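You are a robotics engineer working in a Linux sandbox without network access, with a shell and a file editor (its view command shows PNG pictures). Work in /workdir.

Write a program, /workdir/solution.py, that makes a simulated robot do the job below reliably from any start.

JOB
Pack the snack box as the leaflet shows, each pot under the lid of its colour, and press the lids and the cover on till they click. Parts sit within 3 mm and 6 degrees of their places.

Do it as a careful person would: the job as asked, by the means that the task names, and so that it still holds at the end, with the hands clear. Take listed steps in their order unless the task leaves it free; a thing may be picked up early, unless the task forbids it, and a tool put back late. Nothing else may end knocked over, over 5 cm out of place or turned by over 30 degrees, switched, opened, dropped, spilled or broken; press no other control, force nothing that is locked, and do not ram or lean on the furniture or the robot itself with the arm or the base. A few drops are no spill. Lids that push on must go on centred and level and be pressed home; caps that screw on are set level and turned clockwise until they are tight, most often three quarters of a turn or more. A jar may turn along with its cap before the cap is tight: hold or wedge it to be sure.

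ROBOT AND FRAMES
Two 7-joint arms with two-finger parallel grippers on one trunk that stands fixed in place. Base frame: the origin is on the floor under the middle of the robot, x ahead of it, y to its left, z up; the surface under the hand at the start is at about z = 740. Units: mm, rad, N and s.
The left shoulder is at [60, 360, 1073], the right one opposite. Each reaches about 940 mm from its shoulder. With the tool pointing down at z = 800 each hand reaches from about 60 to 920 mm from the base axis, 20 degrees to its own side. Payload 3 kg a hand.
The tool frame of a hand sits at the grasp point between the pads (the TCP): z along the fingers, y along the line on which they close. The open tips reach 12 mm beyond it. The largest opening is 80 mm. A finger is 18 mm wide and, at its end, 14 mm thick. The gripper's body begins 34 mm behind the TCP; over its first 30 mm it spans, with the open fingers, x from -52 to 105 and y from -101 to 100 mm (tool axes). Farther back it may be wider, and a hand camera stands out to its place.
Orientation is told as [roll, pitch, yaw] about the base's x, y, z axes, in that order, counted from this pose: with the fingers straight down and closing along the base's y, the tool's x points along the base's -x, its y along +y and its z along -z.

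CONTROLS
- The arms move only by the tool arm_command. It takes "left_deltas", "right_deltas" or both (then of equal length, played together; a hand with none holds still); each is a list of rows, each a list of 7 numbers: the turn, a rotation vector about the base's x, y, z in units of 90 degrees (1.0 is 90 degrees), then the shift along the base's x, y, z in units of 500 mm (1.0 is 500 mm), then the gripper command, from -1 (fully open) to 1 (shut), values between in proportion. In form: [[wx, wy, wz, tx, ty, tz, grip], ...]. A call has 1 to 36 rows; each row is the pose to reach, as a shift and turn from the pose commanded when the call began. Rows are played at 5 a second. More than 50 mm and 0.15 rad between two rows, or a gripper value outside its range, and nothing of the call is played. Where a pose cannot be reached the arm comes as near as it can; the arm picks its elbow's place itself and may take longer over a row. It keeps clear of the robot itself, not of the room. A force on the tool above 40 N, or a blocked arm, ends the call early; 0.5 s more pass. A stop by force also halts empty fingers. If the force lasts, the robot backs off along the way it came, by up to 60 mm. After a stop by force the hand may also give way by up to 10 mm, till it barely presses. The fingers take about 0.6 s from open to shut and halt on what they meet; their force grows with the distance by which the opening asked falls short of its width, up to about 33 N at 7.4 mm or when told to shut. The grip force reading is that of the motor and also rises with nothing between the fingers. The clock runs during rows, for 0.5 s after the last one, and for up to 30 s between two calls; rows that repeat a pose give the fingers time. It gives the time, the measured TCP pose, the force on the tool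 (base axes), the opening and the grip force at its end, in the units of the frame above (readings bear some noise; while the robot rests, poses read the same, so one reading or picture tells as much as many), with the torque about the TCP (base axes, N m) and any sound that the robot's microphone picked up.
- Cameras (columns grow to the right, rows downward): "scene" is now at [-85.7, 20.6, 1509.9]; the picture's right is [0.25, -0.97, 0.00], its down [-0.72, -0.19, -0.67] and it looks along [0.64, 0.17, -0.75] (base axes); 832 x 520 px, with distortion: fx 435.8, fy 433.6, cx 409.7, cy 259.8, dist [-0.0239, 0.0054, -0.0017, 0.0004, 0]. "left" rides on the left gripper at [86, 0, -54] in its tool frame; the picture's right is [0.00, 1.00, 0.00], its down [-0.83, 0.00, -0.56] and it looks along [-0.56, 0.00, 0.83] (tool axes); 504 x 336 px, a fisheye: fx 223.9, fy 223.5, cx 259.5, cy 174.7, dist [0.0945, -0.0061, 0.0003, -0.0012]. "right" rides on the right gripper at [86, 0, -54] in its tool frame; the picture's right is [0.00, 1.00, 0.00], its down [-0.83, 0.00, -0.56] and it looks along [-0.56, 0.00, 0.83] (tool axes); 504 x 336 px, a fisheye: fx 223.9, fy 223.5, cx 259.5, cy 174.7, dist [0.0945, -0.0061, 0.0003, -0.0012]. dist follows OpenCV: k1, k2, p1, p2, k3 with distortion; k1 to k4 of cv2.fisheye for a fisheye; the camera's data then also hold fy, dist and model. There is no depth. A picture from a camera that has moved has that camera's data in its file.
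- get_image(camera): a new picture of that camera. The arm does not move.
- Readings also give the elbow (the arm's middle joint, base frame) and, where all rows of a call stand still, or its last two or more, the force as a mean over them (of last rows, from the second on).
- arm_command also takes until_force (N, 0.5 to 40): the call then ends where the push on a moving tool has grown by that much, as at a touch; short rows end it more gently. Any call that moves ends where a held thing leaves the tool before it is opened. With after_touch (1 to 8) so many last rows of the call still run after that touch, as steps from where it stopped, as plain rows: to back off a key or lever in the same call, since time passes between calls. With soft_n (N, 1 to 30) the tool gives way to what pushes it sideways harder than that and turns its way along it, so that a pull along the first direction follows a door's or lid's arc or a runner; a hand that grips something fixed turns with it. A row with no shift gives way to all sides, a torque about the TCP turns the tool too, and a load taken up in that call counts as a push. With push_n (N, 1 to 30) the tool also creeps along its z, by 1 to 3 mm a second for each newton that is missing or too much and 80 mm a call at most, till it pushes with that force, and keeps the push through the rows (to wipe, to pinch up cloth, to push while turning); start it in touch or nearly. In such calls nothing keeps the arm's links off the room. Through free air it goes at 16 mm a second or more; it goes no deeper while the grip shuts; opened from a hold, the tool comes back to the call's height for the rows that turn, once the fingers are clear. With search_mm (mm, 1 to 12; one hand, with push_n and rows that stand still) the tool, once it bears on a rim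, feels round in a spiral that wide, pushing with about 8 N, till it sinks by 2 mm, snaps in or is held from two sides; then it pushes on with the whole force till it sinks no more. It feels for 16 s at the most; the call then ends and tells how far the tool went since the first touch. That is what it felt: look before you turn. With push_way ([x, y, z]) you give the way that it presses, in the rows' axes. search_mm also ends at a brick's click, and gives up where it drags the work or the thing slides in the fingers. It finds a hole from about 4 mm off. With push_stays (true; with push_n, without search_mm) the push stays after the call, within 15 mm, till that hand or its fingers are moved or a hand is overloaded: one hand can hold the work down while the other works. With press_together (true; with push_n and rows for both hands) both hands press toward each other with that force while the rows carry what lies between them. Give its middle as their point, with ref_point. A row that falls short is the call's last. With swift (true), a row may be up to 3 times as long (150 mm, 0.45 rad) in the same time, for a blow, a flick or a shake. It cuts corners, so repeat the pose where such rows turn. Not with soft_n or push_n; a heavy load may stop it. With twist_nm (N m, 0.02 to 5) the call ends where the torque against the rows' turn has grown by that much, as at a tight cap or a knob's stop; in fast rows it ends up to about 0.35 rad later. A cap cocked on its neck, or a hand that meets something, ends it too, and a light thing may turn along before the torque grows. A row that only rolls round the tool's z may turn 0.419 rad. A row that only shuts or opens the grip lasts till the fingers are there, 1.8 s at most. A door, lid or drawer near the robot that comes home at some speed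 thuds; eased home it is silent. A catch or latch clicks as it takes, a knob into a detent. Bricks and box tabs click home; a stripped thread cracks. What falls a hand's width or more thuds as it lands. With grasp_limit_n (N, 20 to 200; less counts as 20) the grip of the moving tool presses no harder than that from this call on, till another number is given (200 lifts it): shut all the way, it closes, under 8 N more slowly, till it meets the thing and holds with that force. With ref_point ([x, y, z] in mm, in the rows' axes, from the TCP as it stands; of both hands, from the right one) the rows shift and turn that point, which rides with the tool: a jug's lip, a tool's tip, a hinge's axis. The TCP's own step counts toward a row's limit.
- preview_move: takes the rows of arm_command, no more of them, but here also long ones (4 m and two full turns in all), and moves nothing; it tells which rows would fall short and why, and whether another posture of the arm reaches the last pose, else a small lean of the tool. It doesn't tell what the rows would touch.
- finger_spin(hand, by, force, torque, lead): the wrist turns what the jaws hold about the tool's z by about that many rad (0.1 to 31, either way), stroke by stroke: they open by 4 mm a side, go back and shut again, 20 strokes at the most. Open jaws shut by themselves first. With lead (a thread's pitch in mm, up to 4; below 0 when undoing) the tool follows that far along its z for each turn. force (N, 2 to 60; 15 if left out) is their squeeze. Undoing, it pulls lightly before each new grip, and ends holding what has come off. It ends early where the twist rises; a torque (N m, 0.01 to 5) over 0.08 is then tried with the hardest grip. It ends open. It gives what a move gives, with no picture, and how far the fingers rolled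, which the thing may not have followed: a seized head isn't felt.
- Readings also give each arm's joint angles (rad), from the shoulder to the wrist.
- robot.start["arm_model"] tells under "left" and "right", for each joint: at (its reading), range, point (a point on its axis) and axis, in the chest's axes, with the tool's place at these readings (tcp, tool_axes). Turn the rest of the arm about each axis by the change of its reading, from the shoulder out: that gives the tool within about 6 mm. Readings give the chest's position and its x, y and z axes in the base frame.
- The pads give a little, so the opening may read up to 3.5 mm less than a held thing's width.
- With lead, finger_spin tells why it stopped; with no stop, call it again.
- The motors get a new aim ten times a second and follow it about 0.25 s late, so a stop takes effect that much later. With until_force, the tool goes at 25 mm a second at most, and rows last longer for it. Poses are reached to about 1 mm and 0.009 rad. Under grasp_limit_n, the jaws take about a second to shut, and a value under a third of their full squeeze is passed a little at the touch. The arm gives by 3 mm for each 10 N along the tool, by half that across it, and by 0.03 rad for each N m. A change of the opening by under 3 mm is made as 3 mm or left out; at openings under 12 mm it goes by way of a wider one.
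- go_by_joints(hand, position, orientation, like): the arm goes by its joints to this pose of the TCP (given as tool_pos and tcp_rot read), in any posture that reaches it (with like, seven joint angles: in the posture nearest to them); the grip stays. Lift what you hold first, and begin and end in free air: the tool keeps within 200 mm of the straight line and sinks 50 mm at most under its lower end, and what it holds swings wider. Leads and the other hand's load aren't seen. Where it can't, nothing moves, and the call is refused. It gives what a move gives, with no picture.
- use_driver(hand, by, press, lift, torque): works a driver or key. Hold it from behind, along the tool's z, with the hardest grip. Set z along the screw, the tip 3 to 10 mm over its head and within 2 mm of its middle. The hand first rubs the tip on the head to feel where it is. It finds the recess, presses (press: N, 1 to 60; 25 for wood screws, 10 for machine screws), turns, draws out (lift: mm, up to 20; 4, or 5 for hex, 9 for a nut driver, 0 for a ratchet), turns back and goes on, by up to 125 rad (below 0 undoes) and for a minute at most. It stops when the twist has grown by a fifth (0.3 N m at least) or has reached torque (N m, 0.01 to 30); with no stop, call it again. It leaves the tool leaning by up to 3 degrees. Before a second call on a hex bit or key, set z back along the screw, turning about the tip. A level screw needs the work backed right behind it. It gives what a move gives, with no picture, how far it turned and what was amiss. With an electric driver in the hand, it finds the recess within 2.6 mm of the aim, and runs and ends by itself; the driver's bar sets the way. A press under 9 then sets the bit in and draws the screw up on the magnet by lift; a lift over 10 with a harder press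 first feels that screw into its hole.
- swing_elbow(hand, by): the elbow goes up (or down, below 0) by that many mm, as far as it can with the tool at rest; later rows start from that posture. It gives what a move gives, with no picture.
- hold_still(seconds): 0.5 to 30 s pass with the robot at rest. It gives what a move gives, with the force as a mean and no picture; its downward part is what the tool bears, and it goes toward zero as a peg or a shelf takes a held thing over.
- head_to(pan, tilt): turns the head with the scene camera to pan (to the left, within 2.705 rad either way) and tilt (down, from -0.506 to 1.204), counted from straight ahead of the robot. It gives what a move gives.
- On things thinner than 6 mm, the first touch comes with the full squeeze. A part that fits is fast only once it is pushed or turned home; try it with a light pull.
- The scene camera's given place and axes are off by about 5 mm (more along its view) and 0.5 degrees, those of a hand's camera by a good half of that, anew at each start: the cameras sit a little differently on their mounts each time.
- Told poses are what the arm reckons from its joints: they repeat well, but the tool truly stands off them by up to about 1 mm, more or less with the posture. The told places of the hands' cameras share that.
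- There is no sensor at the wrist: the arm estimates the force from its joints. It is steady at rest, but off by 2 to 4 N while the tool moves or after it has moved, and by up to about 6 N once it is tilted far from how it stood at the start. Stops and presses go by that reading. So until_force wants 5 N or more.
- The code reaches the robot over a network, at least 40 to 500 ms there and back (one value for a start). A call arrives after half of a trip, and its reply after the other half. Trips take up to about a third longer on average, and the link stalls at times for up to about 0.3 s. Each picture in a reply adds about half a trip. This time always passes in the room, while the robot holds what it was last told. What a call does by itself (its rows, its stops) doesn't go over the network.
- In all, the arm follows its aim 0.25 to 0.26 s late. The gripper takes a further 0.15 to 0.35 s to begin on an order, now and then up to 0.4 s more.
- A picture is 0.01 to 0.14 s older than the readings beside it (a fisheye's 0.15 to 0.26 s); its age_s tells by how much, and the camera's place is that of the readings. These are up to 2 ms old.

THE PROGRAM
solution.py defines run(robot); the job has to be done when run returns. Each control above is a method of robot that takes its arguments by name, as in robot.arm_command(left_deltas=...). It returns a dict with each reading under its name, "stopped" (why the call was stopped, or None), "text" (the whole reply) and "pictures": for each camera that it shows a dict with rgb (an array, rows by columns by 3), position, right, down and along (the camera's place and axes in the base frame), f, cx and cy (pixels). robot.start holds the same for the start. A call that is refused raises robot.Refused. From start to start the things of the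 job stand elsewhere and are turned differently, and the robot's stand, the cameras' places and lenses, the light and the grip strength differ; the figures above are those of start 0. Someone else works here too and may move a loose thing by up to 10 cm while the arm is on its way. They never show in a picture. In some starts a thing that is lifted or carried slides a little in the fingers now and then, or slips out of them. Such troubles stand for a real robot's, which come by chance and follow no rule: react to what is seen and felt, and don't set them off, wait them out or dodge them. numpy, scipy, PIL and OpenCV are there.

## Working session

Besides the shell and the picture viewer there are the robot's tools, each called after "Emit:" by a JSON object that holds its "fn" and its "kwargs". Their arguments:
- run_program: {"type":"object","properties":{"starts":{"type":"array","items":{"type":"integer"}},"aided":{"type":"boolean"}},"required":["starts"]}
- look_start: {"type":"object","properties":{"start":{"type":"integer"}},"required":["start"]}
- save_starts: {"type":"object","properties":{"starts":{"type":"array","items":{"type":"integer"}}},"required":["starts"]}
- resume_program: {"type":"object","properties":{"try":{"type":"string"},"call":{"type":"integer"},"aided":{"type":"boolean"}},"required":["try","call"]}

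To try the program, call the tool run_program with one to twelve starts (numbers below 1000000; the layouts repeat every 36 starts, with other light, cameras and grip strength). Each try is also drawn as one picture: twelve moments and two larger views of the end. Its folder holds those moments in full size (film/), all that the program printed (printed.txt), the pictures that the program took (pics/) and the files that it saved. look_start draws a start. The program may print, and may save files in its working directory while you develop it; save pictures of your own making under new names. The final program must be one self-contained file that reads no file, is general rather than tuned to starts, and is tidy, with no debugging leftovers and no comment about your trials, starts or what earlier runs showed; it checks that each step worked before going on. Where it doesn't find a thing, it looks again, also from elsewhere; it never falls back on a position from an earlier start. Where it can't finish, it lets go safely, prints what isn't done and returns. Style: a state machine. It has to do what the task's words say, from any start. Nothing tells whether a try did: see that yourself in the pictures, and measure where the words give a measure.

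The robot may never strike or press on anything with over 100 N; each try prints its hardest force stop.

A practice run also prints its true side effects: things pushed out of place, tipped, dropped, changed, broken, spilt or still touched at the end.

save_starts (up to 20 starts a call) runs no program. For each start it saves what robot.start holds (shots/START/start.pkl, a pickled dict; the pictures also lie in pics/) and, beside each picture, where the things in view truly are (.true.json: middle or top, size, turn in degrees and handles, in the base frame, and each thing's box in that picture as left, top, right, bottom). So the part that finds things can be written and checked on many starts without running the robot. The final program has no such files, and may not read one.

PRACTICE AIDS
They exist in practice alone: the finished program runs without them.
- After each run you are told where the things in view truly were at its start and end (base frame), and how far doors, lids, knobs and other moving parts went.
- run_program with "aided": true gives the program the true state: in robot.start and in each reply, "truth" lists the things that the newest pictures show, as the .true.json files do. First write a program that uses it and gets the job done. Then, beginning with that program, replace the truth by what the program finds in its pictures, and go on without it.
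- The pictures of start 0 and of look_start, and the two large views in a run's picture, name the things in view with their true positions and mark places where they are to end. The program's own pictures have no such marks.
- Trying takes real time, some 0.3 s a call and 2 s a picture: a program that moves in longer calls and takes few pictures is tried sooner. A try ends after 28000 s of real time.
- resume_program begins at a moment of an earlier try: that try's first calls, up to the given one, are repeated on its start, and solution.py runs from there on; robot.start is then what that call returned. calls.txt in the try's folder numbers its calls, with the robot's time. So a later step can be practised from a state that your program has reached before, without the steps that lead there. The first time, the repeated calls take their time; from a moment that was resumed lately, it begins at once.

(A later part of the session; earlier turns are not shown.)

```bash
cd /workdir; cat src/a_geom.py src/b_parts.py
```

```text
"""Packs the snack box as its leaflet shows.

Every part is a set of convex solids. Its pose comes from fitting the outline of those solids
to the pictures. A state machine takes the parts in the leaflet's order: find, grasp, carry,
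set in, press, check. Units are mm, rad and N; poses are 4 x 4 matrices in the base frame.
"""
import copy
import itertools
from dataclasses import dataclass, field, replace
from enum import Enum

import cv2
import numpy as np
from scipy.spatial import ConvexHull
from scipy.spatial.transform import Rotation

PI = np.pi
X, Y, Z = np.eye(3)
TABLE = 740.0


# ---------------------------------------------------------------- geometry

def norm(v):
    return np.linalg.norm(v, axis=-1)


def dot(a, b):
    return (a * b).sum(-1)


def unit(v):
    return v / np.maximum(norm(v), 1e-12)[..., None]


def wrap(angle):
    return (angle + PI) % (2 * PI) - PI


def turned(vector):
    return cv2.Rodrigues(np.array(vector, float))[0]


def turn_of(matrix):
    return Rotation.from_matrix(matrix[:3, :3]).as_rotvec()


def pose(place=(0, 0, 0), turn=(0, 0, 0)):
    result = np.eye(4)
    result[:3, :3], result[:3, 3] = turned(turn), place
    return result


def frame(place, y, z):
    result = np.eye(4)
    result[:3] = np.column_stack([np.cross(y, z), y, z, place])
    return result


def inverse(at):
    result = np.eye(4)
    result[:3, :3], result[:3, 3] = at[:3, :3].T, -at[:3, :3].T @ at[:3, 3]
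    return result


def apply(at, points):
    return np.asarray(points, float) @ at[:3, :3].T + at[:3, 3]


def raised(at, height):
    return pose(height * Z) @ at


def nudged(at, shift, turn, pivot):
    """The pose after a turn about the pivot and a shift."""
    return pose(pivot + shift, turn) @ pose(-pivot) @ at


def lean(axis):
    return np.arccos(np.clip(axis[..., 2], -1, 1))


def level(vector):
    return vector * (1, 1, 0)


def heading(vector):
    return np.arctan2(vector[1], vector[0])


def bearing(angle):
    return np.array([np.cos(angle), np.sin(angle), 0.0])


def grid(xs, ys, step, z=0.0):
    return np.stack(np.meshgrid(np.arange(*xs, step), np.arange(*ys, step), z), -1).reshape(-1, 3)


class Solid:
    """The convex hull of some points."""

    def __init__(self, points):
        self.points = np.asarray(points, float)
        hull = ConvexHull(self.points)
        facet, corner = np.nonzero(hull.neighbors > np.arange(len(hull.simplices))[:, None])
        sides = hull.equations[[facet, hull.neighbors[facet, corner]]]
        ends = hull.simplices[facet[:, None], (corner[:, None] + [1, 2]) % 3]
        bent = dot(sides[0, :, :3], sides[1, :, :3]) < 1 - 1e-7
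        self.sides, self.edges = sides[:, bent], ends[bent]
        self.planes = np.unique(hull.equations.round(5), axis=0)
        self.low, self.high = self.points.min(0), self.points.max(0)
        self.middle = self.points.mean(0)
        self.radius = norm(self.points - self.middle).max()

    def gap(self, points):
        """How far each point is outside, at least; negative inside."""
        return (points @ self.planes[:, :3].T + self.planes[:, 3]).max(-1)

    def outline(self, eye, step):
        """Points of the outline seen from the eye, `step` rad apart, and their outward normals."""
        front = self.sides @ np.append(eye, 1) > 0
        a, b = self.points[self.edges[front[0] != front[1]].T] - eye
        arcs = norm(unit(a) - unit(b))
        marks = np.arange(step / 2, arcs.sum(), step)
        edge = np.searchsorted(arcs.cumsum(), marks)
        share = ((arcs.cumsum()[edge] - marks) / arcs[edge])[:, None]
        points = eye + share * a[edge] + (1 - share) * b[edge]
        normals = unit(np.cross(a[edge], b[edge]))
        return points, normals * np.sign(dot(normals, points - self.middle))[:, None]

    def entry(self, eye, points):
        """Where the ray from the eye (0) through each point (1) enters; inf where it misses."""
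        result = np.full(len(points), np.inf)
        near = norm(np.cross(unit(points - eye), self.middle - eye)) < self.radius
        if near.any():
            slope = (points[near] - eye) @ self.planes[:, :3].T + 1e-12
            cross = -(self.planes @ np.append(eye, 1)) / slope
            enter = np.where(slope < 0, cross, 0).max(1)
            leave = np.where(slope > 0, cross, np.inf).min(1)
            result[near] = np.where(np.maximum(enter, 0) < leave, enter, np.inf)
        return result


def block(xs, ys, zs, radius=0.0):
    """Points of a cuboid with rounded edges."""
    ball = unit(np.array([v for v in itertools.product((0, 0.5, 1), repeat=3) if max(v) == 1]))
    corners = []
    for signs in itertools.product((0, 1), repeat=3):
        way = 2 * np.array(signs) - 1
        corner = np.array([span[s] for span, s in zip((xs, ys, zs), signs)]) - way * radius
        corners.append(corner + way * radius * ball if radius else [corner])
    return np.vstack(corners)


def lathe(*profile, half=(0, 0), at=(0, 0)):
    """Points of rings (radius, z), drawn apart into rounded oblongs by `half`."""
    ways = np.array([bearing(a)[:2] for a in (np.arange(40) + 0.5) * PI / 20])
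    return np.vstack([np.column_stack([r * ways + np.sign(ways) * half + at, np.full(40, z)])
                      for r, z in profile])


def solid_gap(points, solids, least=30.0):
    """The least distance, up to `least`, from the points to the (solid, pose) pairs."""
    for solid, at in solids:
        local = apply(inverse(at), points)
        reach = max(least, 0)
        local = local[((local > solid.low - reach) & (local < solid.high + reach)).all(1)]
        if len(local):
            least = min(least, solid.gap(local).min())
    return least


# ---------------------------------------------------------------- the things

def span(half):
    return -half, half


def spins(count):
    return [pose(turn=2 * PI * k / count * Z) for k in range(count)]


def skin(solid, spacing):
    """Points all over the surface of a solid, about `spacing` apart."""
    axes = [np.linspace(a, b, int((b - a) / spacing + 1.99)) for a, b in zip(solid.low, solid.high)]
    points = np.stack(np.meshgrid(*axes), -1).reshape(-1, 3)
    points = points[np.abs(solid.gap(points)) < 0.7 * spacing]
    for _ in range(3):
        heights = points @ solid.planes[:, :3].T + solid.planes[:, 3]
        points = points - solid.planes[heights.argmax(1), :3] * heights.max(1, keepdims=True)
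    return points


class Shape:
    """`solids` make the coloured outline; `bulk` is what stands in the way."""

    def __init__(self, colour, solids, bulk=None):
        self.colour = colour
        self.solids = [Solid(points) for points in solids]
        self.bulk = self.solids if bulk is None else [Solid(points) for points in bulk]
        corners = np.vstack(solids)
        self.middle = (corners.min(0) + corners.max(0)) / 2
        self.radius = norm(corners - self.middle).max()
        self.top = corners[:, 2].max() * Z
        self.over = pose(2 * self.middle[2] * Z, PI * X)        # turns it upside down where it lies
        self.corners = np.vstack([solid.points for solid in self.bulk])
        self.skin = np.vstack([skin(solid, 8) for solid in self.bulk])
        inner = np.vstack([s.middle + (skin(s, 6) - s.middle) * np.clip(1 - 5 / (s.high - s.low), 0.2, 0.9)
                           for s in self.solids])
        marks = [inner[0]]
        while len(marks) < 28:
            marks.append(inner[norm(inner[:, None] - marks).min(1).argmax()])
        self.marks = np.array(marks)


def resting(shape, turn, floor=TABLE):
    """The pose at that turn with its middle over the origin and its lowest point on the floor."""
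    at = turn @ pose(-shape.middle)
    return raised(at, floor - apply(at, shape.corners)[:, 2].min())


def box_shape():
    """The box: its x runs toward the cutlery bay."""
    outside = [lathe((3.7, 0), (5.2, 1.5), (5.2, 18.7), (4.7, 19.8), (3.7, 20.2), half=(114.3, 61.2)),
               lathe((4.2, 17), (4.2, 26.2), (3.7, 27.2), (2.7, 27.7), half=(112.5, 59.45))]
    bulk = [block(span(120), span(67), (0, 4))]
    for side in (-1, 1):
        bulk += [block(sorted((113 * side, 117 * side)), span(64), (0, 30)),
                 block(span(117), sorted((60 * side, 64 * side)), (0, 30))]
    bulk += [block((x, x + 4), span(60), (0, 30)) for x in (15, 43)]
    bulk += [block((52, 108), (y - 3, y + 3), (0, 28)) for y in (6, -46)]
    return Shape("teal", outside, bulk)


def divider_shape(colour, half, bridge):
    wings = [block(sorted((2.5 * side, half * side)), span(2.05), (0, 30), 0.5) for side in (-1, 1)]
    return Shape(colour, wings + [block(span(8), span(2.05), bridge, 0.5)])


def cutlery_shape(colour, *head):
    return Shape(colour, [block((-57, 18), span(7), (0, 12), 3.2), block((16, 24), span(4.5), (5, 8))] + list(head))


def cover_shape():
    """Only the handle has a colour."""
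    handle = [block(span(49.9), span(8.75), (60.5, 73), 3.9)]
    handle += [block(sorted((36.6 * side, 47.3 * side)), span(7.5), (44.2, 65)) for side in (-1, 1)]
    return Shape("teal", handle, handle + [block(span(120.5), span(67.5), (0, 44.2))])


@dataclass
class Rest:
    """A way in which a part can lie, its long axis along x, and how it is gripped then."""
    turn: np.ndarray
    pads: float             # height of the middle of the pads
    width: float            # between the pads
    alongs: tuple = (0,)    # where along x it may be gripped, best first


@dataclass(eq=False)
class Kind:
    """How a sort of part is handled. Its long axis is its x, and upright it stands on z = 0."""
    rests: list             # upright first
    twins: list             # turns that leave it the same
    entry: float            # how far above its seat it comes to the mouth
    hover: float            # how far above its seat the aim is taken
    release: float          # the opening that lets go of it in the box
    round: bool = False
    clicks: bool = False


def bar_rests(upright, on_side, alongs):
    return [Rest(pose(turn=quarters * PI / 2 * X), *grip, alongs)
            for quarters, grip in ((0, upright), (1, on_side), (3, on_side), (2, upright))]


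OVER = pose(turn=PI * X)
HALF_TURNS = spins(2) + [raised(spin @ OVER, 46.1) for spin in spins(2)]
DIVIDER = Kind(bar_rests((23, 4), (4, 30), (0, 16, -16, 34, -34, 48, -48)), spins(2), 31, 45, 12)
ICE = Kind(bar_rests((39, 22.5), (14, 46), (0, 20, -20, 42, -42))[:2], HALF_TURNS, 27, 45, 30)
SPOON = Kind(bar_rests((11.5, 14), (13, 12), (-16, -24, -6, -34, -46, 8)), spins(1), 8, 40, 17.5)
FORK = replace(SPOON, rests=SPOON.rests[:2], twins=[pose(), raised(OVER, 12)])      # the same on both sides
CUTLERY = SPOON, FORK
POT = Kind([Rest(pose(), 41, 54, (0, 3)), Rest(OVER, 34, 48), Rest(pose(turn=1.48 * Y), 25, 52, (-9, 9))],
           spins(48), 31, 62, 59, round=True)
LID = Kind([Rest(pose(), 10.5, 55.5, (0, 3)), Rest(OVER, 10.5, 55.5)], spins(48), 9, 50, 61, round=True, clicks=True)
COVER = Kind([Rest(pose(), 66, 18)], spins(2), 36, 50, 40, clicks=True)


@dataclass(eq=False)
class Thing:
    name: str
    shape: Shape
    kind: Kind = None
    seat: np.ndarray = None         # its place in the frame of the box
    base: "Thing" = None            # the part that it fits onto
    at: np.ndarray = None           # where it is, if that is known
    packed: bool = False
    clicked: bool = False
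    tumbled: bool = False           # it may lie any way up
    unsure: bool = False            # pictures can't tell which way up
    hint: np.ndarray = None         # where it was last, once it is lost
    tries: int = 0
    checks: int = 0                 # how often it has been measured on its seat
    leeway: float = 0               # a misfit that can't be bettered
    bumps: list = field(default_factory=list)       # tool poses short of which the fingers landed on something

    @property
    def middle(self):
        return apply(self.at, self.shape.middle)

    def solids(self):
        return [] if self.at is None else [(solid, self.at) for solid in self.shape.bulk]


def packing_list():
    """The parts in the order of the leaflet."""
    across = PI / 2 * Z
    bowl = lathe((1, 9.1), (0.85, 6.4), (0.4, 3.7)) * (19.9, 11.4, 1) + (36.3, 0, 0)
    tines = [block((34, 56.8), (y - 2.3, y + 2.3), (4.6, 7.6), 0.8) for y in (-8.6, 0, 8.6)]
    white = Thing("white divider", divider_shape("white", 63.5, (0, 15)), DIVIDER, pose((-49, 0, 4)))
    parts = [
        white,
        Thing("yellow divider", divider_shape("yellow", 59.5, (15, 30)), DIVIDER, pose((-49, 0, 4), across), white),
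        Thing("ice pack", Shape("blue", [block(span(58.5), span(11.3), (0, 46.1), 5.5)]), ICE,
              pose((31, 0, 4), across)),
        Thing("spoon", cutlery_shape("green", bowl), SPOON, pose((64, 0, 28), across)),
        Thing("fork", cutlery_shape("orange", block((22, 38), span(10.9), (4.6, 7.6), 1), *tines), FORK,
              pose((96, 0, 28), across)),
    ]
    cells = {"red": (-82, 31), "green": (-16, 31), "yellow": (-82, -31), "purple": (-16, -31)}
    cup = [lathe((21, 0), (23, 2), (25.6, 36)), lathe((27, 35), (27, 36.4), (23.5, 44))]
    disc = [lathe((27.6, 0), (27.6, 9.3), (26.8, 10.2))]
    pots = [Thing(f"{colour} pot", Shape(colour, cup), POT, pose((*cell, 4))) for colour, cell in cells.items()]
    lids = [Thing(f"{pot.shape.colour} lid", Shape(pot.shape.colour, disc), LID, raised(pot.seat, 37), pot)
            for pot in pots]
    return parts + pots + lids + [Thing("cover", cover_shape(), COVER, pose((0, 0, 18)))]


def leaflet_shape():
    """The leaflet's board, leaning back toward its x."""
    return Shape("white", [apply(pose(turn=0.43 * Y), block((0, 5), span(215), (0, 310)))])


def drainer_shape():
    return Shape("white", [block(span(50), span(35), (0, 13))])
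```

```bash
cd /workdir; cat src/c_view.py src/d_fit.py
```

```text
# ---------------------------------------------------------------- pictures

WOOD = np.array([0.16, -0.36])      # log of red and of blue over green, after white balance
HUES = {                            # middle and half width of the hue in degrees, least saturation
    "red": (25, 20, 0.24), "orange": (53, 13, 0.31), "yellow": (80, 12, 0.29),
    "green": (143, 32, 0.14), "teal": (198, 15, 0.13), "blue": (232, 18, 0.08),
    "purple": (298, 42, 0.06),
}


def ramp(value):
    return np.clip(value + 0.5, 0, 1)


def likeness(rgb, colour):
    """How well each pixel has that colour, from 0 to 1."""
    total = rgb.sum(-1) + 15
    a = (rgb[..., 0] - rgb[..., 1]) / total
    b = (rgb[..., 0] + rgb[..., 1] - 2 * rgb[..., 2]) / total / 3 ** 0.5
    saturation = np.hypot(a, b)
    if colour == "white":
        return ramp((0.065 - np.hypot(a - 0.015, b - 0.04)) / 0.03) * ramp((total - 170) / 60)
    if colour == "wood":
        return ramp((0.07 - np.hypot(a - 0.065, b - 0.17)) / 0.03)
    hue, width, least = HUES[colour]
    off = np.abs(np.degrees(wrap(np.arctan2(b, a) - np.radians(hue))))
    return ramp((width - off) / 8) * ramp((saturation - least) / 0.06)


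def sample(image, pixels):
    flat = pixels.reshape(-1, 2).astype(np.float32)
    padded = np.vstack([flat, np.zeros((-len(flat) % 1024 or 1024, 2), np.float32)])
    values = cv2.remap(image, padded.reshape(-1, 1024, 2), None, cv2.INTER_LINEAR)
    return values.reshape((-1,) + image.shape[2:])[:len(flat)].reshape(pixels.shape[:-1] + image.shape[2:])


def camera_pose(picture):
    left, _, right = np.linalg.svd(np.column_stack([picture[key] for key in ("right", "down", "along")]))
    return frame(picture["position"], *(left @ right).T[1:])


class View:
    """A picture with its camera. `doubt` is how far off the camera may be (mm, rad);
    `screens` are the posed solids of the robot that hide a part of it."""

    def __init__(self, picture, mount, doubt, gains=None, screens=()):
        self.rgb = picture["rgb"].astype(np.float32)
        self.at = camera_pose(picture) @ mount
        self.tool = None
        self.focal = np.array([picture["f"], picture["fy"]])
        self.centre = np.array([picture["cx"], picture["cy"]])
        self.lens = picture["dist"]
        self.fisheye = picture["model"] == "fisheye"
        self.doubt = np.repeat(doubt, 3)
        self.screens = list(screens)
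        self.masks, self.claimed = {}, None
        self.gains = self.balance() if gains is None else gains
        self.rgb *= self.gains

    def balance(self):
        """Gains that give the table top its standard tint."""
        pixels, inside = self.project(grid((380, 800), (-400, 500), 8, TABLE))
        logs = np.log(sample(cv2.blur(self.rgb, (3, 3)), pixels[inside]) + 3)
        tints = logs[:, [0, 2]] - logs[:, [1]]
        crowd = (norm(tints[::20, None] - tints[::4]) < 0.06).sum(1) * (norm(tints[::20] - WOOD) < 0.3)
        tint = tints[::20][(crowd * np.exp(-3 * tints[::20, 1])).argmax()]
        red, blue = np.exp(WOOD - np.median(tints[norm(tints - tint) < 0.09], axis=0))
        return np.array([red, 1, blue], np.float32)

    def project(self, points, at=None):
        """Pixels of the points, and whether each lies in the picture."""
        x, y, z = np.moveaxis(apply(inverse(self.at if at is None else at), points), -1, 0)
        k = self.lens
        radius = np.hypot(x, y) + 1e-9
        angle = np.arctan2(radius, z)
        if self.fisheye:
            gain = angle * np.polyval([k[3], k[2], k[1], k[0], 1], np.minimum(angle, 1.3) ** 2) / radius
            u, v = gain * x, gain * y
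        else:
            a, b = x / np.maximum(z, radius / 3), y / np.maximum(z, radius / 3)
            square = a * a + b * b
            gain = np.polyval([k[4], k[1], k[0], 1], square)
            u = a * gain + 2 * k[2] * a * b + k[3] * (square + 2 * a * a)
            v = b * gain + 2 * k[3] * a * b + k[2] * (square + 2 * b * b)
        pixels = np.stack([u, v], -1) * self.focal + self.centre
        height, width = self.rgb.shape[:2]
        inside = (pixels > 2).all(-1) & (pixels < [width - 3, height - 3]).all(-1) & (angle < 1.0)
        return pixels, inside

    def mask(self, colour):
        if colour not in self.masks:
            self.masks[colour] = likeness(cv2.GaussianBlur(self.rgb, (0, 0), 0.6), colour).astype(np.float32)
        return self.masks[colour]

    def without(self, things):
        """A copy of this view that tells nothing where those things are."""
        view = copy.copy(self)
        view.claimed = np.zeros(self.rgb.shape[:2], np.uint8)
        for thing in things:
            pixels, inside = self.project(apply(thing.at, thing.shape.skin))
            if inside.any():
                cv2.fillConvexPoly(view.claimed, cv2.convexHull(pixels[inside].round().astype(np.int32)), 1)
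        view.claimed = cv2.dilate(view.claimed, np.ones((7, 7), np.uint8))
        return view

    def shows(self, points, colour):
        """The likeness to that colour at each point, and whether the picture tells of that point."""
        pixels, inside = self.project(points)
        if self.claimed is not None:
            inside &= sample(self.claimed, pixels) == 0
        return sample(self.mask(colour), pixels) * inside, inside

    def hidden(self, points, others, depth=0.985):
        """Whether one of the (solid, pose) pairs is on the ray to each point, within that share of its length."""
        result = np.zeros(len(points), bool)
        for solid, at in others:
            back = inverse(at)
            result |= solid.entry(apply(back, self.at[:3, 3]), apply(back, points)) < depth
        return result

    def in_line(self, others, point, radius):
        """Those of the (solid, pose) pairs that lie near the ray to a point."""
        ray = unit(point - self.at[:3, 3])
        return [(solid, at) for solid, at in others
                if norm(np.cross(ray, apply(at, solid.middle) - point)) < solid.radius + radius]

    def outline(self, shape, at, others, peers, camera, spacing=4):
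        """The outline of a shape where neither the robot nor the others hide it and no peers, which have
        its own colour, are behind it: points, outward normals and mm per pixel."""
        eye = apply(inverse(at), camera[:3, 3])
        pixel = 1 / self.focal[0]
        step = np.clip(shape.radius / norm(eye - shape.middle) / 25, 1.5 * pixel, spacing * pixel)
        points, normals = [], []
        for solid in shape.solids:
            rim, out = solid.outline(eye, step)
            beyond = rim + out * norm(rim - eye)[:, None] * pixel * 1.5
            bare = np.ones(len(rim), bool)
            for other in shape.solids:
                if other is not solid:
                    bare &= np.isinf(other.entry(eye, beyond))
            points.append(rim[bare])
            normals.append(out[bare])
        points, normals = apply(at, np.vstack(points)), np.vstack(normals) @ at[:3, :3].T
        scale = norm(points - camera[:3, 3]) * pixel
        seen = self.project(points, camera)[1]
        for shift in (-2, 2):
            seen[seen] &= ~self.hidden((points + normals * scale[:, None] * shift)[seen], self.screens + others)
        seen[seen] &= ~self.hidden((points + normals * scale[:, None] * 3)[seen], peers, np.inf)
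        return points[seen], normals[seen], scale[seen]

    def edges(self, points, normals, scale, colour, reach, camera, vivid=False):
        """Looks along each normal, `reach` pixels either way, for the end of that colour; with `vivid`, its dim
        reflection on things beside it doesn't count. Gives how many pixels out it lies, and whether there is one."""
        steps = np.arange(-reach - 4, reach + 4.1, 0.5)
        pixels, inside = self.project(points[:, None] + (normals * scale[:, None])[:, None] * steps[:, None], camera)
        like = sample(self.mask(colour), pixels)
        if vivid:
            chroma = like * np.ptp(sample(self.rgb, pixels), axis=-1)
            like = np.clip(2.2 * chroma / (np.percentile(chroma, 85, axis=1, keepdims=True) + 3) - 0.7, 0, 1)
        inner = np.maximum(like[:, 1:-15], (like[:, 3:-13] + like[:, 5:-11]) / 2)
        outer = (like[:, 11:-5] + like[:, 14:-2]) / 2
        fall = (inner - outer) * inside[:, 14:-2] * inside[:, 2:-14]
        sharp = like[:, 6:-10] - like[:, 10:-6]
        best = (np.minimum(fall, 0.7) + 0.4 * sharp - 0.25 * np.abs(steps[8:-8]) / reach).argmax(1)
        rows = np.arange(len(points))
        window = best[:, None] + np.arange(1, 16)
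        colours = sample(self.rgb, pixels[rows[:, None], window])
        way = unit(colours[:, :5].mean(1) - colours[:, -5:].mean(1))
        slope = dot(colours[:, :-2] - colours[:, 2:], way[:, None]) * np.hanning(19)[3:-3] ** 0.5
        weight = np.maximum(slope - 0.5 * slope.max(1, keepdims=True), 0) + 1e-9
        offset = (weight * steps[window[:, 1:-1]]).sum(1) / weight.sum(1)
        return offset, fall[rows, best] > 0.4


# ---------------------------------------------------------------- finding things

FLAT = (20, 20, 0.3, 0.002, 0.002, 0.4)         # how far a pose may be off: on the table,
EDGE_ON = (0.7, 20, 0.3, 0.002, 0.002, 0.4)     # a divider seen along its length,
ANCHOR = (10, 10, 0.7, 0.003, 0.003, 0.1)       # the box before a camera that is taken as exact,
SEATED = (3, 3, 1, 0.02, 0.02, 0.05)            # on its seat,
SLOTTED = (0.2, 3, 1, 0.02, 0.005, 0.02)        # between the walls,
PERCHED = (3, 3, 3, 0.1, 0.1, 0.05)             # caught above its seat,
BELOW = (1, 1, 0.1, 0.01, 0.01, 0.01)           # a pot under the lid that comes onto it,
FIXED = (0.2, 0.2, 0.1, 0.01, 0.002, 0.002)     # a divider under the other,
HELD = (1.5, 0.5, 0.5, 0.001, 0.005, 0.005)     # in the fingers, along the tool's axes,
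SAGGED = (1.5, 0.5, 4, 0.001, 0.005, 0.005)     # slid down in them,
TIPPED = (3, 0.5, 1, 0.001, 0.15, 0.005)        # turned in them,
SWUNG = (3, 0.5, 4, 0.001, 0.15, 0.005)         # both,
FREE = (15, 15, 15, 0.3, 0.3, 0.3)              # anywhere
WIDE, NARROW = (16, 10, 6, 3, 2), (7, 4, 2, 2)  # reach of the edge search, round by round


@dataclass
class Fit:
    at: np.ndarray
    support: float          # the share of the visible outline that the pictures bear out
    count: int              # on so many points
    cameras: list
    mount: np.ndarray

    @property
    def good(self):
        return self.support > 0.5 and self.count >= 15

    @property
    def absent(self):
        return self.support < 0.25 and self.count >= 15


def fit(shape, guess, views, others, peers, doubt=FLAT, reaches=WIDE, axes=np.eye(3), calibrate=False, even=False,
        vivid=False):
    """Moves the shape, within its doubt along the axes, till its outline lies on the edges in the views.
    Each camera may give within its own doubt, and gloss may make all its edges seem a little in or
    out; with `calibrate` the cameras also share an unknown error of the mount. With `even` a short edge
    counts as much as a long one."""
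    pivot = apply(guess, shape.middle)
    near = [[view.in_line(pairs, pivot, shape.radius + 15) for pairs in (others, peers)] for view in views]
    spread = np.concatenate([doubt, [3, 3, 7, 0.008, 0.008, 0.008] if calibrate else np.full(6, 1e-6)]
                            + [np.append(view.doubt, 0.4) for view in views])
    state = np.zeros(len(spread))

    def unpack():
        mount = pose(state[6:9], state[9:12])
        return (nudged(guess, axes @ state[:3], axes @ state[3:6], pivot), mount,
                [view.at @ mount @ pose(own[:3], own[3:6]) for view, own in zip(views, state[12:].reshape(-1, 7))])

    for reach in reaches:
        at, mount, cameras = unpack()
        rows, offsets, shares, count, total = [np.zeros((0, len(state)))], [[]], [[]], 0, 1e-9
        for index, (view, camera) in enumerate(zip(views, cameras)):
            points, normals, scale = view.outline(shape, at, *near[index], camera, 1.5 if even else 4)
            if len(points) < 5:
                continue
            offset, found = view.edges(points, normals, scale, shape.colour, reach, camera, vivid)
            share = 8 / (normals @ normals.T > 0.9).sum(1) if even else np.ones(len(points))
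            count, total = count + len(points), total + share.sum()
            row = np.zeros((len(points), len(state)))
            row[:, :6] = np.hstack([normals @ axes, np.cross(points - apply(at, shape.middle), normals) @ axes])
            own = np.hstack([normals @ camera[:3, :3], np.cross(points - camera[:3, 3], normals) @ camera[:3, :3]])
            row[:, 6:12] = row[:, 12 + 7 * index:18 + 7 * index] = -own
            row[:, 18 + 7 * index] = scale
            rows.append((row / scale[:, None])[found])
            offsets.append(offset[found] - state[18 + 7 * index])
            shares.append(share[found])
        rows, offsets, shares = np.vstack(rows) * spread, np.concatenate(offsets), np.concatenate(shares)
        step = np.zeros(len(state))
        for tolerance in np.geomspace(reach, max(0.7, reach / 5), 5):
            weight = shares / (1 + ((offsets - rows @ step) / tolerance) ** 2) ** 2 / (1.5 * tolerance) ** 2
            step = np.linalg.solve(rows.T @ (rows * weight[:, None]) + np.eye(len(state)),
                                   rows.T @ (weight * offsets) - state / spread)
        state += step * spread
    at, mount, cameras = unpack()
    return Fit(at, shares[np.abs(offsets - rows @ step) < 1.1].sum() / total, count, cameras, mount)


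def agreement(points, views, colour):
    """The mean likeness to that colour over the views that have the points."""
    total, count = np.zeros(points.shape[:-1]), np.zeros(points.shape[:-1])
    for view in views:
        like, inside = view.shows(points, colour)
        total, count = total + like, count + inside
    return total / np.maximum(count + 0.3, 1)


def guesses(shape, starts, spots, views, count):
    """The likeliest of the `starts` poses shifted to the spots: those on their colour, with other colours round them."""
    found = []
    ring = np.array([(shape.radius + 20) * bearing(k * PI / 4) for k in range(8)])
    for height in {round(apply(start, shape.middle)[2], 1) for start in starts}:
        like = agreement(spots + height * Z, views, shape.colour)
        shifts, like = spots[like > 0.15], like[like > 0.15]
        alone = 1 - agreement(shifts[:, None] + ring + height * Z, views, shape.colour).mean(1)
        order = np.argsort(-like * alone)[:400]
        shifts, alone = shifts[order], alone[order]
        for start in starts:
            if len(shifts) and round(apply(start, shape.middle)[2], 1) == height:
                scores = alone * agreement(apply(start, shape.marks) + shifts[:, None], views, shape.colour).mean(1)
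                for _ in range(4):
                    best = scores.argmax()
                    found.append((scores[best], pose(shifts[best]) @ start))
                    scores[norm(shifts - shifts[best]) < 25] = 0
    kept = []
    for score, at in sorted(found, key=lambda entry: -entry[0]):
        if score > 0.15 and len(kept) < count and not any(alike(shape, at, other) for other in kept):
            kept.append(at)
    return kept


def alike(shape, one, other):
    """Whether two poses are so near each other that a fit from either ends the same."""
    distance = norm(apply(one, shape.marks) - apply(other, shape.marks))
    return distance.max() < 18


def find_leaflet(views):
    """The leaflet's foot is a straight line of its width with paper behind, and table before and beside it."""
    paper = apply(pose(turn=0.43 * Y), [(0, y, z) for y in np.linspace(-205, 205, 14) for z in (8, 40)])
    table = [(-10, y, 0) for y in np.linspace(-205, 205, 14)]
    table += [(x, y, 0) for x in (-5, 15) for y in (-260, -245, -230, 230, 245, 260)]
    spots = grid((650, 1100), (-350, 550), 11, TABLE)
    spots = spots[agreement(spots + (10, 0, 15), views, "white") * agreement(spots - (15, 0, 0), views, "wood") > 0.05]
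    best = 0.3, None
    for yaw in np.arange(-0.7, 0.71, 0.04) if len(spots) else ():
        turn = pose(turn=yaw * Z)
        scores = (agreement(apply(turn, paper) + spots[:, None], views, "white").mean(1)
                  * agreement(apply(turn, table) + spots[:, None], views, "wood").mean(1)) ** 0.5
        if scores.max() > best[0]:
            best = scores.max(), pose(spots[scores.argmax()]) @ turn
    return best[1]


def bay_contrast(at, views):
    """How much the brightness changes along the box where its two cross walls should be."""
    lines = apply(at, np.stack(np.meshgrid(np.arange(8, 55.0), np.arange(-45, 46.0, 5), 29), -1)[:, :, 0])
    total = 0
    for view in views:
        pixels, inside = view.project(lines)
        if inside.all():
            total += np.abs(np.diff(np.median(np.log(sample(view.rgb, pixels).sum(-1) + 10), axis=0))).sum()
    return total


def closest(views, point, count=4):
    """The views that show that point largest."""
    views = [view for view in views if view.project(point)[1] and not view.hidden(point[None], view.screens)[0]]
    return sorted(views, key=lambda view: norm(view.at[:3, 3] - point) / view.focal[0] * (1 + view.doubt[0] / 5))[:count]
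```

```bash
cd /workdir; cat src/e_arm.py src/f_plan.py
```

```text
# ---------------------------------------------------------------- the arms

TIP = Solid(block(span(9), (0, 14), (-1, 12)))
SHANK = Solid(np.vstack([block(span(9), (0, 14), (-5, -1)), block(span(10), (8, 24), (-21, -20)),
                         block(span(10), (8, 30), (-35, -34))]))
PALM = Solid(block(span(21), span(102), (-105, -34)))
HOUSINGS = [Solid(block((-53, -20), span(18), (-79, -41))), Solid(block((20, 112), span(14), (-100, -58))),
            Solid(block((74, 112), span(14), (-81, -46))), Solid(lathe((50, -105), (50, -250)))]
FINGER_SKIN = np.vstack([skin(TIP, 4.5), skin(SHANK, 6)])
BODY_SKIN = np.vstack([skin(PALM, 17)] + [skin(solid, 12) for solid in HOUSINGS[:3]] + [skin(HOUSINGS[3], 35)])
DOWN = pose(turn=PI * Y)
STRAIGHT = [0, 0, 0, 2.3, 0, 0.85, 0]       # joint angles with the elbow over the shoulder


def finger_poses(opening):
    return [spin @ pose(opening / 2 * Y) for spin in spins(2)]


def hand_skin(opening):
    return np.vstack([BODY_SKIN] + [apply(at, FINGER_SKIN) for at in finger_poses(opening)])


def hand_solids(at, opening):
    return ([(solid, at @ finger) for finger in finger_poses(opening) for solid in (TIP, SHANK)]
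            + [(solid, at) for solid in [PALM] + HOUSINGS])


def backed(tool, distance):
    return tool @ pose(-distance * Z)


class Dropped(Exception):
    """What the hand held has left it."""


class Reach:
    """What one arm can reach. The twist is the turn of its last joint from the middle of its range."""

    def __init__(self, side):
        self.side = side
        self.sign = 1 if side == "left" else -1
        self.shoulder = np.array([60, 360 * self.sign, 1073])
        self.park = pose((400, 520 * self.sign, 1000)) @ DOWN
        self.middle = pose((480, 0, 960), -0.7 * self.sign * Z) @ DOWN
        self.home = pose((570, 360 * self.sign, 1010)) @ DOWN      # where the upper arm can stand upright

    def outward(self, place, axis):
        way = place - 207 * axis - self.shoulder
        return unit(way - dot(way, axis)[..., None] * axis)

    def neutral(self, place, axis):
        way = self.outward(place, axis)
        return unit(way + self.sign * np.cross(axis, way))

    def twist(self, at):
        x, axis = at[..., :3, 0], at[..., :3, 2]
        zero = self.neutral(at[..., :3, 3], axis)
        return np.arctan2(dot(x, np.cross(axis, zero)), -dot(x, zero))

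    def posed(self, place, axis, twist):
        x = -turned(-axis * twist) @ self.neutral(place, axis)
        return frame(place, np.cross(axis, x), axis)

    def slack(self, at):
        """How far the arm is from being stretched out; negative where the pose is out of reach."""
        place, axis = at[..., :3, 3], at[..., :3, 2]
        stretch = norm(place - 207 * axis - 88 * self.outward(place, axis) - self.shoulder)
        return np.where((np.abs(self.twist(at)) < 2.68) & (stretch > 230), 715 - stretch, -99)

    def strain(self, at):
        """The cost of a pose to this arm."""
        slack = self.slack(at)
        return np.where(slack > 0, cramp(slack, 30) + 0.2 * self.twist(at) ** 2 - slack / 200 + 2, np.inf)

    def nearer(self, at):
        """The pose, drawn toward the shoulder if it is out of reach."""
        inward = unit(level(self.shoulder - at[:3, 3]))
        return next((near for near in (pose(back * inward) @ at for back in range(0, 300, 20)) if self.slack(near) > 10), at)

    def path(self, start, goal, step):
        """Poses up to `step` apart on a straight line, turning the way that the wrist allows."""
        swing = np.cross(start[:3, 2], goal[:3, 2])
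        swing = unit(swing) * np.arctan2(norm(swing), start[:3, 2] @ goal[:3, 2])
        twists = self.twist(start), self.twist(goal)
        count = int(norm(goal[:3, 3] - start[:3, 3]) / step) + 1
        while True:
            poses = [self.posed((1 - s) * start[:3, 3] + s * goal[:3, 3], turned(s * swing) @ start[:3, 2],
                                (1 - s) * twists[0] + s * twists[1]) for s in np.linspace(0, 1, count + 1)]
            turn = max(norm(turn_of(inverse(a) @ b)) for a, b in zip(poses, poses[1:]))
            if turn < 0.13 or count > 120:
                return poses[1:]
            count = int(count * turn / 0.125) + 1

    def course(self, start, stops, step):
        poses = [start]
        for stop in stops:
            poses += self.path(poses[-1], stop, step)
        return poses[1:]


def cramp(gap, wanted):
    """The cost of having less room than wanted."""
    return 6 * np.maximum(0, 1 - gap / wanted) ** 2


class Arm(Reach):
    """One arm with its gripper and camera. Both arms share the newest readings."""

    def __init__(self, robot, side, readings):
        super().__init__(side)
        self.robot, self.readings = robot, readings
        self.aim = self.at          # the pose last commanded, as far as it is known
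        self.opening = 80.0
        self.load = 0.0             # the width of what it holds
        self.clicked = False
        self.short = False          # its last move fell short of the pose
        self.eye = inverse(self.at) @ camera_pose(robot.start["pictures"][side])
        self.mount, self.doubt, self.gains = np.eye(4), (3, 0.006), None

    @property
    def at(self):
        at = pose(self.readings[self.side + "_tool_pos"])
        at[:3, :3] = Rotation.from_euler("xyz", self.readings[self.side + "_tcp_rot"]).as_matrix() * (-1, 1, -1)
        return at

    @property
    def width(self):
        return self.readings[self.side + "_grip_width"]

    @property
    def force(self):
        return np.array(self.readings[self.side + "_contact_force"])

    @property
    def joints(self):
        return np.array(self.readings[self.side + "_joint angles"])

    @property
    def wound(self):
        """Whether shoulder or wrist have drifted so far that a joint has come to its end, or soon may."""
        return self.short or abs(self.joints[2]) > 0.9 or abs(self.joints[4]) > 1.8

    def go_home(self, share, ahead):
        """Goes home by the joints, and so by that share toward the usual posture. False if no way leads there."""
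        place, like = self.home[:3, 3] + ahead * X, self.joints + share * (STRAIGHT - self.joints)
        try:
            self.readings.update(self.robot.go_by_joints(hand=self.side, position=place.tolist(),
                                                         orientation=[0, 0, 0], like=like.tolist()))
        except self.robot.Refused:
            return False
        return True

    def unwind(self):
        """In free air: brings the arm into its usual posture, in stages if need be."""
        for _ in range(4):
            if not any(self.go_home(share, ahead) for share in (1, 0.5, 0.25) for ahead in (50, 0, -50)):
                self.readings.update(self.robot.swing_elbow(hand=self.side, by=300))
            if abs(self.joints[2]) < 0.3 and abs(self.joints[4]) < 1:
                break
        self.aim, self.short = self.at, False

    def rows(self, poses):
        rows = [[*turn_of(at @ inverse(self.aim)) / (PI / 2), *(at - self.aim)[:3, 3] / 500, 1 - self.opening / 40]
                for at in poses]
        return {self.side + "_deltas": np.array(rows).tolist()}

    def play(self, poses, **options):
        """Goes through the poses. True if nothing stopped it and it got there."""
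        while poses:
            turns = np.array([norm(turn_of(at @ inverse(self.aim))) for at in poses[:36]] + [PI])
            count = (turns > 2.8).argmax()
            reply = self.robot.arm_command(**self.rows(poses[:count]), **options)
            self.readings.update(reply)
            self.clicked |= "snap" in str(reply.get("heard"))
            aim, poses = poses[count - 1], poses[count:]
            shift, turn = (self.at - aim)[:3, 3], turn_of(self.at @ inverse(aim))
            share = 1 if reply["stopped"] or norm(shift) > 1.5 or norm(turn) > 0.015 else 0.25
            self.aim = nudged(aim, share * shift, share * turn, aim[:3, 3])
            if self.load and (self.width < self.load / 2 or "left the tool" in str(reply["stopped"])):
                self.load = 0.0
                raise Dropped
            self.short = not reply["stopped"] and (norm(shift) > 10 or norm(turn) > 0.1)
            if reply["stopped"] or self.short:
                return False
        return True

    def move(self, *stops, step=35, feel=None):
        """Goes by the stops and comes to rest; with `feel` it ends at a touch of so many newtons."""
        poses = self.course(self.aim, stops, step)
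        return self.play(poses + poses[-1:] * 2, **({"until_force": feel} if feel else {}))

    def reaches(self, *stops):
        """Whether the robot itself finds that the arm gets by these stops."""
        poses = self.course(self.aim, stops, 200)
        rows = self.rows(poses[::-len(poses) // 30][::-1])
        return not self.robot.preview_move(**rows).get(self.side + " hand would fall short")

    def shift(self, by, step=10, feel=None):
        return self.move(pose(by) @ self.aim, step=step, feel=feel)

    def open(self, opening):
        """Sets the fingers; 0 shuts them."""
        self.opening, self.load = float(np.clip(opening, 0, 80)), 0.0
        self.play([self.aim] * 7)

    def withdraw(self):
        """Backs off from the other hand, and parks."""
        self.move(backed(self.at, 90), self.park)
        if self.wound:
            self.unwind()
            self.move(self.park)

    def look(self):
        picture = self.robot.get_image(camera=self.side)["pictures"][self.side]
        tool = camera_pose(picture) @ inverse(self.eye)
        view = View(picture, self.mount, self.doubt, self.gains, hand_solids(tool, self.width - 2)[:5])
        view.tool, self.gains = tool, view.gains
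        return view

    def facing(self, target, distance, yaw):
        """The upright tool pose at which the camera has the target that far off, in the middle of its picture."""
        tool = pose(turn=yaw * Z) @ DOWN
        return pose(target - apply(tool @ self.eye, distance * Z)) @ tool


# ---------------------------------------------------------------- planning

PITCHES = (0, 0.26, -0.26, 0.52, -0.52, 0.72, -0.72)
Aim = Enum("Aim", "PACK STAGE PASS DRAG FEEL")      # to its seat, a better spot, the other hand; nearer; which way up


@dataclass(eq=False)
class Grasp:
    tool: np.ndarray        # the tool in the part's frame as the fingers come down
    held: np.ndarray        # and once they have shut and drawn the part into line
    width: float
    openings: tuple         # roomiest first
    cost: float
    plain: bool = False     # good for setting the part into the box
    stands: bool = False    # good for setting it upright on the table

    def twin(self, twin):
        return replace(self, tool=twin @ self.tool, held=twin @ self.held)


@dataclass(eq=False)
class Pick:
    arm: Reach
    grasp: Grasp
    opening: float
    aim: Aim
    cost: float


def standing(part, held):
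    """The twin with which a hand that holds the part so can stand it on the table, or None."""
    twin = max(part.kind.twins, key=lambda twin: -(twin @ held)[2, 2])
    tool = twin @ held
    return twin if tool[2, 2] < -0.7 and apply(tool, BODY_SKIN)[:, 2].min() > 2 else None


def grasps_of(part):
    """The ways to grip a part, leaving out those that its twins give."""
    kind, result = part.kind, []
    for rest in kind.rests:
        upright = rest is kind.rests[0]
        back = inverse(resting(part.shape, rest.turn, 0))
        slants = [(0, 0)]
        if kind is DIVIDER and upright:
            slants += [(0, side * roll) for side in (1, -1) for roll in (0.07, 0.14, 0.2, 0.26)]
        elif kind in (ICE, *CUTLERY):
            slants += [(side * skew, 0) for side in (1, -1) for skew in (0.45, 0.8)]
        for (rank, along), pitch, flip, (skew, roll) in itertools.product(
                enumerate(rest.alongs), PITCHES, spins(2), slants):
            if skew and abs(pitch) < 0.5 or roll and pitch:
                continue
            turn = flip @ pose(turn=(PI + pitch) * Y) @ pose(-3.5 * Z)
            height = max(rest.pads - 4 * (pitch != 0 and rest.pads > 30) + 10 * abs(roll),
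                         (1 if rest.pads < 5 else 2) - apply(turn, TIP.points)[:, 2].min())
            pads = back @ pose((along, 0, height))
            need = rest.width / np.cos(skew) + 18 * abs(np.tan(skew)) + 20 * abs(roll)
            unseen = kind is DIVIDER and inverse(pads @ turn)[0, 3] < -8
            result.append(Grasp(pads @ pose(turn=skew * Z + roll * X) @ turn, pads @ turn, rest.width,
                                tuple(min(need + spare, 80) for spare in (22, 14, 8, 5)),
                                0.5 * rank + 4 * abs(pitch) + 10 * abs(skew) + 40 * abs(roll) + 3 * unseen,
                                upright and not skew and (not pitch or kind is DIVIDER),
                                standing(part, pads @ turn) is not None))
    return result


class World:
    """The things as far as they are known, and the geometry of handling them."""

    def __init__(self, arms):
        self.arms = arms
        self.box = Thing("box", box_shape())
        self.leaflet = Thing("leaflet", leaflet_shape())
        self.drainer = Thing("drainer", drainer_shape())
        self.parts = packing_list()
        self.things = [self.box, self.leaflet, self.drainer] + self.parts
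        self.grasps = {part: grasps_of(part) for part in self.parts}

    def other(self, arm):
        return next(other for other in self.arms if other is not arm)

    def known(self, but=None):
        return [thing for thing in self.things if thing is not but and thing.at is not None]

    def solids(self, but=None):
        return [pair for thing in self.known(but) for pair in thing.solids()]

    def move_box(self, at):
        for part in self.parts:
            if part.packed:
                part.at = at @ inverse(self.box.at) @ part.at
        self.box.at = at

    def seat(self, part):
        """Where the part has to go: its place in the box, shifted with the part that it fits onto."""
        seat, base = self.box.at @ part.seat, part.base
        if base is None or not base.packed or part.clicked:
            return seat
        shift = level(apply(base.at, base.shape.top) - apply(self.box.at @ base.seat, base.shape.top))
        return pose(shift / 2 if part.kind is DIVIDER else shift) @ seat

    def uppermost(self):
        """The packed parts that can still be taken out."""
        packed = [part for part in self.parts if part.packed]
        below = [part.base for part in self.parts if part.packed or part.clicked]
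        return [part for part in packed if part not in below
                and (part.kind is not DIVIDER or all(other.kind is not POT for other in packed))]

    def boxed(self, part):
        """Whether the part lies in or on the box."""
        return (np.abs(apply(inverse(self.box.at), part.middle)[:2]) < (125, 72)).all()

    def mislay(self, part):
        """Forgets the pose of a part that isn't quite where it was thought to be."""
        part.tumbled |= self.boxed(part)
        part.hint, part.at, part.packed = part.middle, None, False

    def misfit(self, part):
        """How far the part is off its place, as a share of the 3 mm and 6 degrees allowed."""
        off = inverse(self.box.at @ part.seat) @ part.at
        angle = lean(off[:3, 2]) if part.kind.round else min(norm(turn_of(off @ twin)) for twin in part.kind.twins)
        return max(norm(apply(off, part.shape.middle) - part.shape.middle) / 3, angle / np.radians(6))

    # ---- room

    def gap(self, points, but=None):
        """The least distance, up to 30 mm, from the points to any thing but one."""
        least, low, high = 30.0, points.min(0) - 30, points.max(0) + 30
        for thing in self.known(but):
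            corners = apply(thing.at, thing.shape.corners)
            if (corners.max(0) > low).all() and (corners.min(0) < high).all():
                near = ((points < corners.max(0) + 30) & (points > corners.min(0) - 30)).all(1)
                least = solid_gap(points[near], thing.solids(), least)
        return least

    def room(self, tool, opening, but=None):
        """The hand's least distance from things on its way straight down to that pose."""
        points = apply(tool, hand_skin(opening))
        if points[:, 2].min() < TABLE + 0.5:
            return -9
        least = self.gap(points, but)
        return least if least < -2 else min(least, self.gap(np.vstack([points + up * Z for up in (9, 20, 36, 60)]), but))

    def route(self, arm, start, goal, points):
        """Stops that take the points (in the tool's frame) up, over all things and down to the goal."""
        best = -np.inf, None
        for inward, height in itertools.product((0, 90, 180), range(780, 1041, 20)):
            ends = [raised(at, max(0, height - at[2, 3])) for at in (start, goal)]
            vias = [pose(inward * unit(level(arm.shoulder - at[:3, 3]))) @ at for at in ends
                    if inward and arm.slack(at) < 200]
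            poses = arm.course(ends[0], vias + ends[1:], 30)
            least = min(min(self.gap(swept), swept[:, 2].min() - TABLE) for swept in (apply(at, points) for at in poses))
            if least > best[0] + 2 and min(map(arm.slack, ends)) > -5:
                best = least, ends[:1] + vias + ends[1:]
            if best[0] >= 18:
                break
        return (best[1] or []) + [goal]

    # ---- grasps

    def seating(self, part, arm, held):
        """The cost and the twin with which the arm, holding the part so, sets it in best."""
        twins = np.array(part.kind.twins)
        tools = self.seat(part) @ twins @ held
        costs = np.where(lean(-tools[:, :3, 2]) < 0.8, arm.strain(tools) + cramp(arm.slack(tools), 25), np.inf)
        best = np.inf, None
        for index in np.argsort(costs):
            if costs[index] >= best[0]:
                break
            room = self.room(tools[index], part.kind.release - 3, part)
            if room > -1.8 and costs[index] + cramp(room, 4) < best[0]:
                best = costs[index] + cramp(room, 4), twins[index]
        return best

    def options(self, part, at, plain):
        """The grasps of the part at that pose that an arm reaches, cheapest first: (cost, arm, grasp, twin)."""
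        grasps = [grasp for grasp in self.grasps[part] if grasp.plain or not plain]
        tools = at @ np.array(part.kind.twins) @ np.array([grasp.tool for grasp in grasps])[:, None]
        tilt = np.abs(tools[..., 2, 1])
        own = np.where((tools[..., 2, 2] < -0.68) & (tilt < 0.6), [[grasp.cost] for grasp in grasps] + 8 * tilt, np.inf)
        costs = np.array([own + arm.strain(tools) for arm in self.arms])
        for side, index, twin in zip(*np.unravel_index(np.argsort(costs, axis=None), costs.shape)):
            if np.isinf(costs[side, index, twin]):
                return
            yield costs[side, index, twin], self.arms[side], grasps[index], part.kind.twins[twin]

    def opening_for(self, part, grasp):
        """The cost of the room round that grasp, and the opening that gives most of it."""
        seated = norm(part.middle - apply(self.seat(part), part.shape.middle)) < 12
        best, least = (np.inf, None), -3 if seated else 1
        tool = part.at @ grasp.tool
        bumps = sum(norm((tool - bump)[:3, 3]) < 12 and abs(tool[:3, 1] @ bump[:3, 1]) > 0.9 for bump in part.bumps)
        if bumps > 1 or self.gap(apply(tool, hand_skin(grasp.width + 2)), part) < -2.5:
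            return best
        for opening in grasp.openings + ((part.kind.release,) if seated and grasp.plain else ()):
            room = self.room(tool, opening)
            if room > least and cramp(room, 7) + 6 * bumps < best[0]:
                best = cramp(room, 7) + 6 * bumps, opening
            if room >= (opening - grasp.openings[-1]) / 2 + 2 or room < -8:
                break
        return best

    def direct_pick(self, part):
        """The best grasp with which one arm takes the part from where it is to its seat."""
        best, least, seatings = None, np.inf, {}
        for cost, arm, grasp, twin in self.options(part, part.at, True):
            if cost > least - 1:
                break
            if (arm, grasp) not in seatings:
                seatings[arm, grasp] = self.seating(part, arm, grasp.held)[0]
            if cost + seatings[arm, grasp] < least - 0.5:
                extra, opening = self.opening_for(part, grasp.twin(twin))
                if cost + extra + seatings[arm, grasp] < least:
                    least = cost + extra + seatings[arm, grasp]
                    best = Pick(arm, grasp.twin(twin), opening, Aim.PACK, cost + extra)
        return best

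    def pick(self, part):
        """The best grasp of the part: one that packs it, else one that brings it nearer to that."""
        if part.unsure and part.at[2, 2] > 0.98:
            return self.touch(part, Aim.FEEL) or self.touch(part, Aim.DRAG)
        best = None if part.unsure else self.direct_pick(part)
        for cost, arm, grasp, twin in self.options(part, part.at, False):
            aim, cost = (Aim.STAGE, cost + 8) if grasp.stands else (Aim.PASS, cost + 25)
            if best and cost > best.cost + (17 if aim is Aim.PASS else 0):
                break
            if best is None or cost < best.cost:
                extra, opening = self.opening_for(part, grasp.twin(twin))
                if cost + extra < (best.cost if best else np.inf) and (
                        aim is Aim.STAGE or self.partner(part, self.other(arm), grasp.held, grasp.width)):
                    best = Pick(arm, grasp.twin(twin), opening, aim, cost + extra)
        return best if best or self.misfit(part) < 2 else self.touch(part, Aim.DRAG)

    def touch(self, part, aim):
        """The best way for the shut fingertips to bear on the top of a part."""
        arm = min(self.arms, key=lambda arm: norm(arm.shoulder - part.middle))
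        outward = heading(part.middle - arm.shoulder)
        spot = apply(part.at, -8 * X) if part.kind in CUTLERY else part.middle
        spot[2] = apply(part.at, part.shape.corners)[:, 2].max()
        slants = (0, 0.25, 0.45) if aim is Aim.FEEL else (0, 0.25, 0.45, 0.6, 0.75)
        best, least = None, np.inf
        for slant, aside, twist in itertools.product(slants, (0, 0.3, -0.3, 0.6, -0.6), np.arange(-2.6, 2.7, 0.2)):
            tool = arm.posed(spot, np.sin(slant) * bearing(outward + aside) - np.cos(slant) * Z, twist)
            tips = apply(tool, np.vstack([apply(at, TIP.points) for at in finger_poses(0)]))
            tool = pose(spot - tips[tips[:, 2] < tips[:, 2].min() + 1].mean(0)) @ tool
            cost = arm.strain(tool) + 3 * slant
            if cost < least:
                room = self.room(tool, 0, part)
                if room > 1 and cost + cramp(room, 8) < least:
                    least, tool = cost + cramp(room, 8), inverse(part.at) @ tool
                    best = Pick(arm, Grasp(tool, tool, 0, (0,), 0), 0, aim, least)
        return best

    def drag_way(self, part, arm, tool):
        """A free way along the table that ends with room round the part and within easy reach."""
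        own, hand = apply(part.at, part.shape.skin), apply(tool, hand_skin(0))
        start = min(0, self.gap(own, part))

        def merit(way):
            free = min(min(self.gap(own + share * way, part) - start, self.gap(hand + share * way, part) - 2)
                       for share in np.linspace(0.2, 1, 5))
            far = norm(level(part.middle + way - arm.shoulder))
            return (40 * min(free, 0) + 3 * self.gap(own + way, part) - max(far - 700, 380 - (part.middle + way)[0], 0)
                    - 0.1 * norm(way) - 1000 * (arm.slack(pose(way) @ tool) < 0))

        along = heading(part.at[:3, 0])
        return max((length * bearing(along + turn * PI / 12) for length in (40, 70, 100, 140) for turn in range(24)),
                   key=merit)

    def staging(self, part, arm, held, avoid=(0, 0, 0)):
        """The nearest free pose at which the arm can set the part down so that it is easy to pack."""
        spots = grid((400, 721), (-420, 561), 35)
        spots = spots[norm(spots - level(np.array(avoid))) > 150]
        twin = standing(part, held)
        if twin is None:
            return None
        upright = resting(part.shape, pose()) @ twin
        best, before = (np.inf, None), part.at
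        for spot in spots[np.argsort(norm(spots - level(arm.at[:3, 3])))]:
            for spin in spins(8):
                part.at = pose(spot) @ spin @ upright
                tool = part.at @ held
                if arm.strain(tool) > 3 or self.gap(apply(part.at, part.shape.skin), part) < 25:
                    continue
                if self.room(tool, 70, part) > 10:
                    pick = self.direct_pick(part)
                    if pick and pick.cost < best[0]:
                        best = pick.cost, part.at
            if best[0] < 4:
                break
        part.at = before
        return best[1]

    def partner(self, part, taker, held, width):
        """A plain grasp with which the taker gets the part from the hand that holds it so."""
        giver, best = hand_solids(held, width + 14), (np.inf, None)
        for grasp in self.grasps[part]:
            if not grasp.plain or grasp.cost > best[0] or not np.allclose(grasp.tool, grasp.held):
                continue
            if part.kind is DIVIDER and self.seating(part, taker, grasp.held)[1] is None:
                continue
            for twin in part.kind.twins:
                way = np.vstack([apply(backed(twin @ grasp.held, back), hand_skin(grasp.openings[1])) for back in (0, 25)])
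                gap = solid_gap(way, giver)
                if gap > 4 and grasp.cost + cramp(gap, 20) < best[0]:
                    best = grasp.cost + cramp(gap, 20), grasp.twin(twin)
        return best[1]

    def meetings(self, giver, held, taken):
        """Poses of the part in mid-air at which both hands reach it, the easiest first."""
        taker = self.other(giver)
        across = unit((backed(taken, 150) - backed(held, 150))[:3, 3])
        middle = (held + taken)[:3, 3] / 2
        aligned = inverse(frame(middle, across, unit(np.cross(across, (0.3, 0.5, 0.8)))))
        found = []
        for yaw, roll, x in itertools.product((0, 0.4, -0.4), np.arange(0, 2 * PI, PI / 12), (480, 560)):
            at = pose((x, 0, 960), yaw * Z) @ pose(turn=roll * Y) @ pose(turn=(giver.sign + 1) * PI / 2 * Z) @ aligned
            cost = sum(arm.strain(at @ tool) + lean(-(at @ tool)[:3, 2]) ** 4 / 2
                       for arm, tool in ((giver, held), (taker, taken)))
            if cost < 20:
                found.append((cost, at))
        return [at for _, at in sorted(found, key=lambda entry: entry[0])]
```

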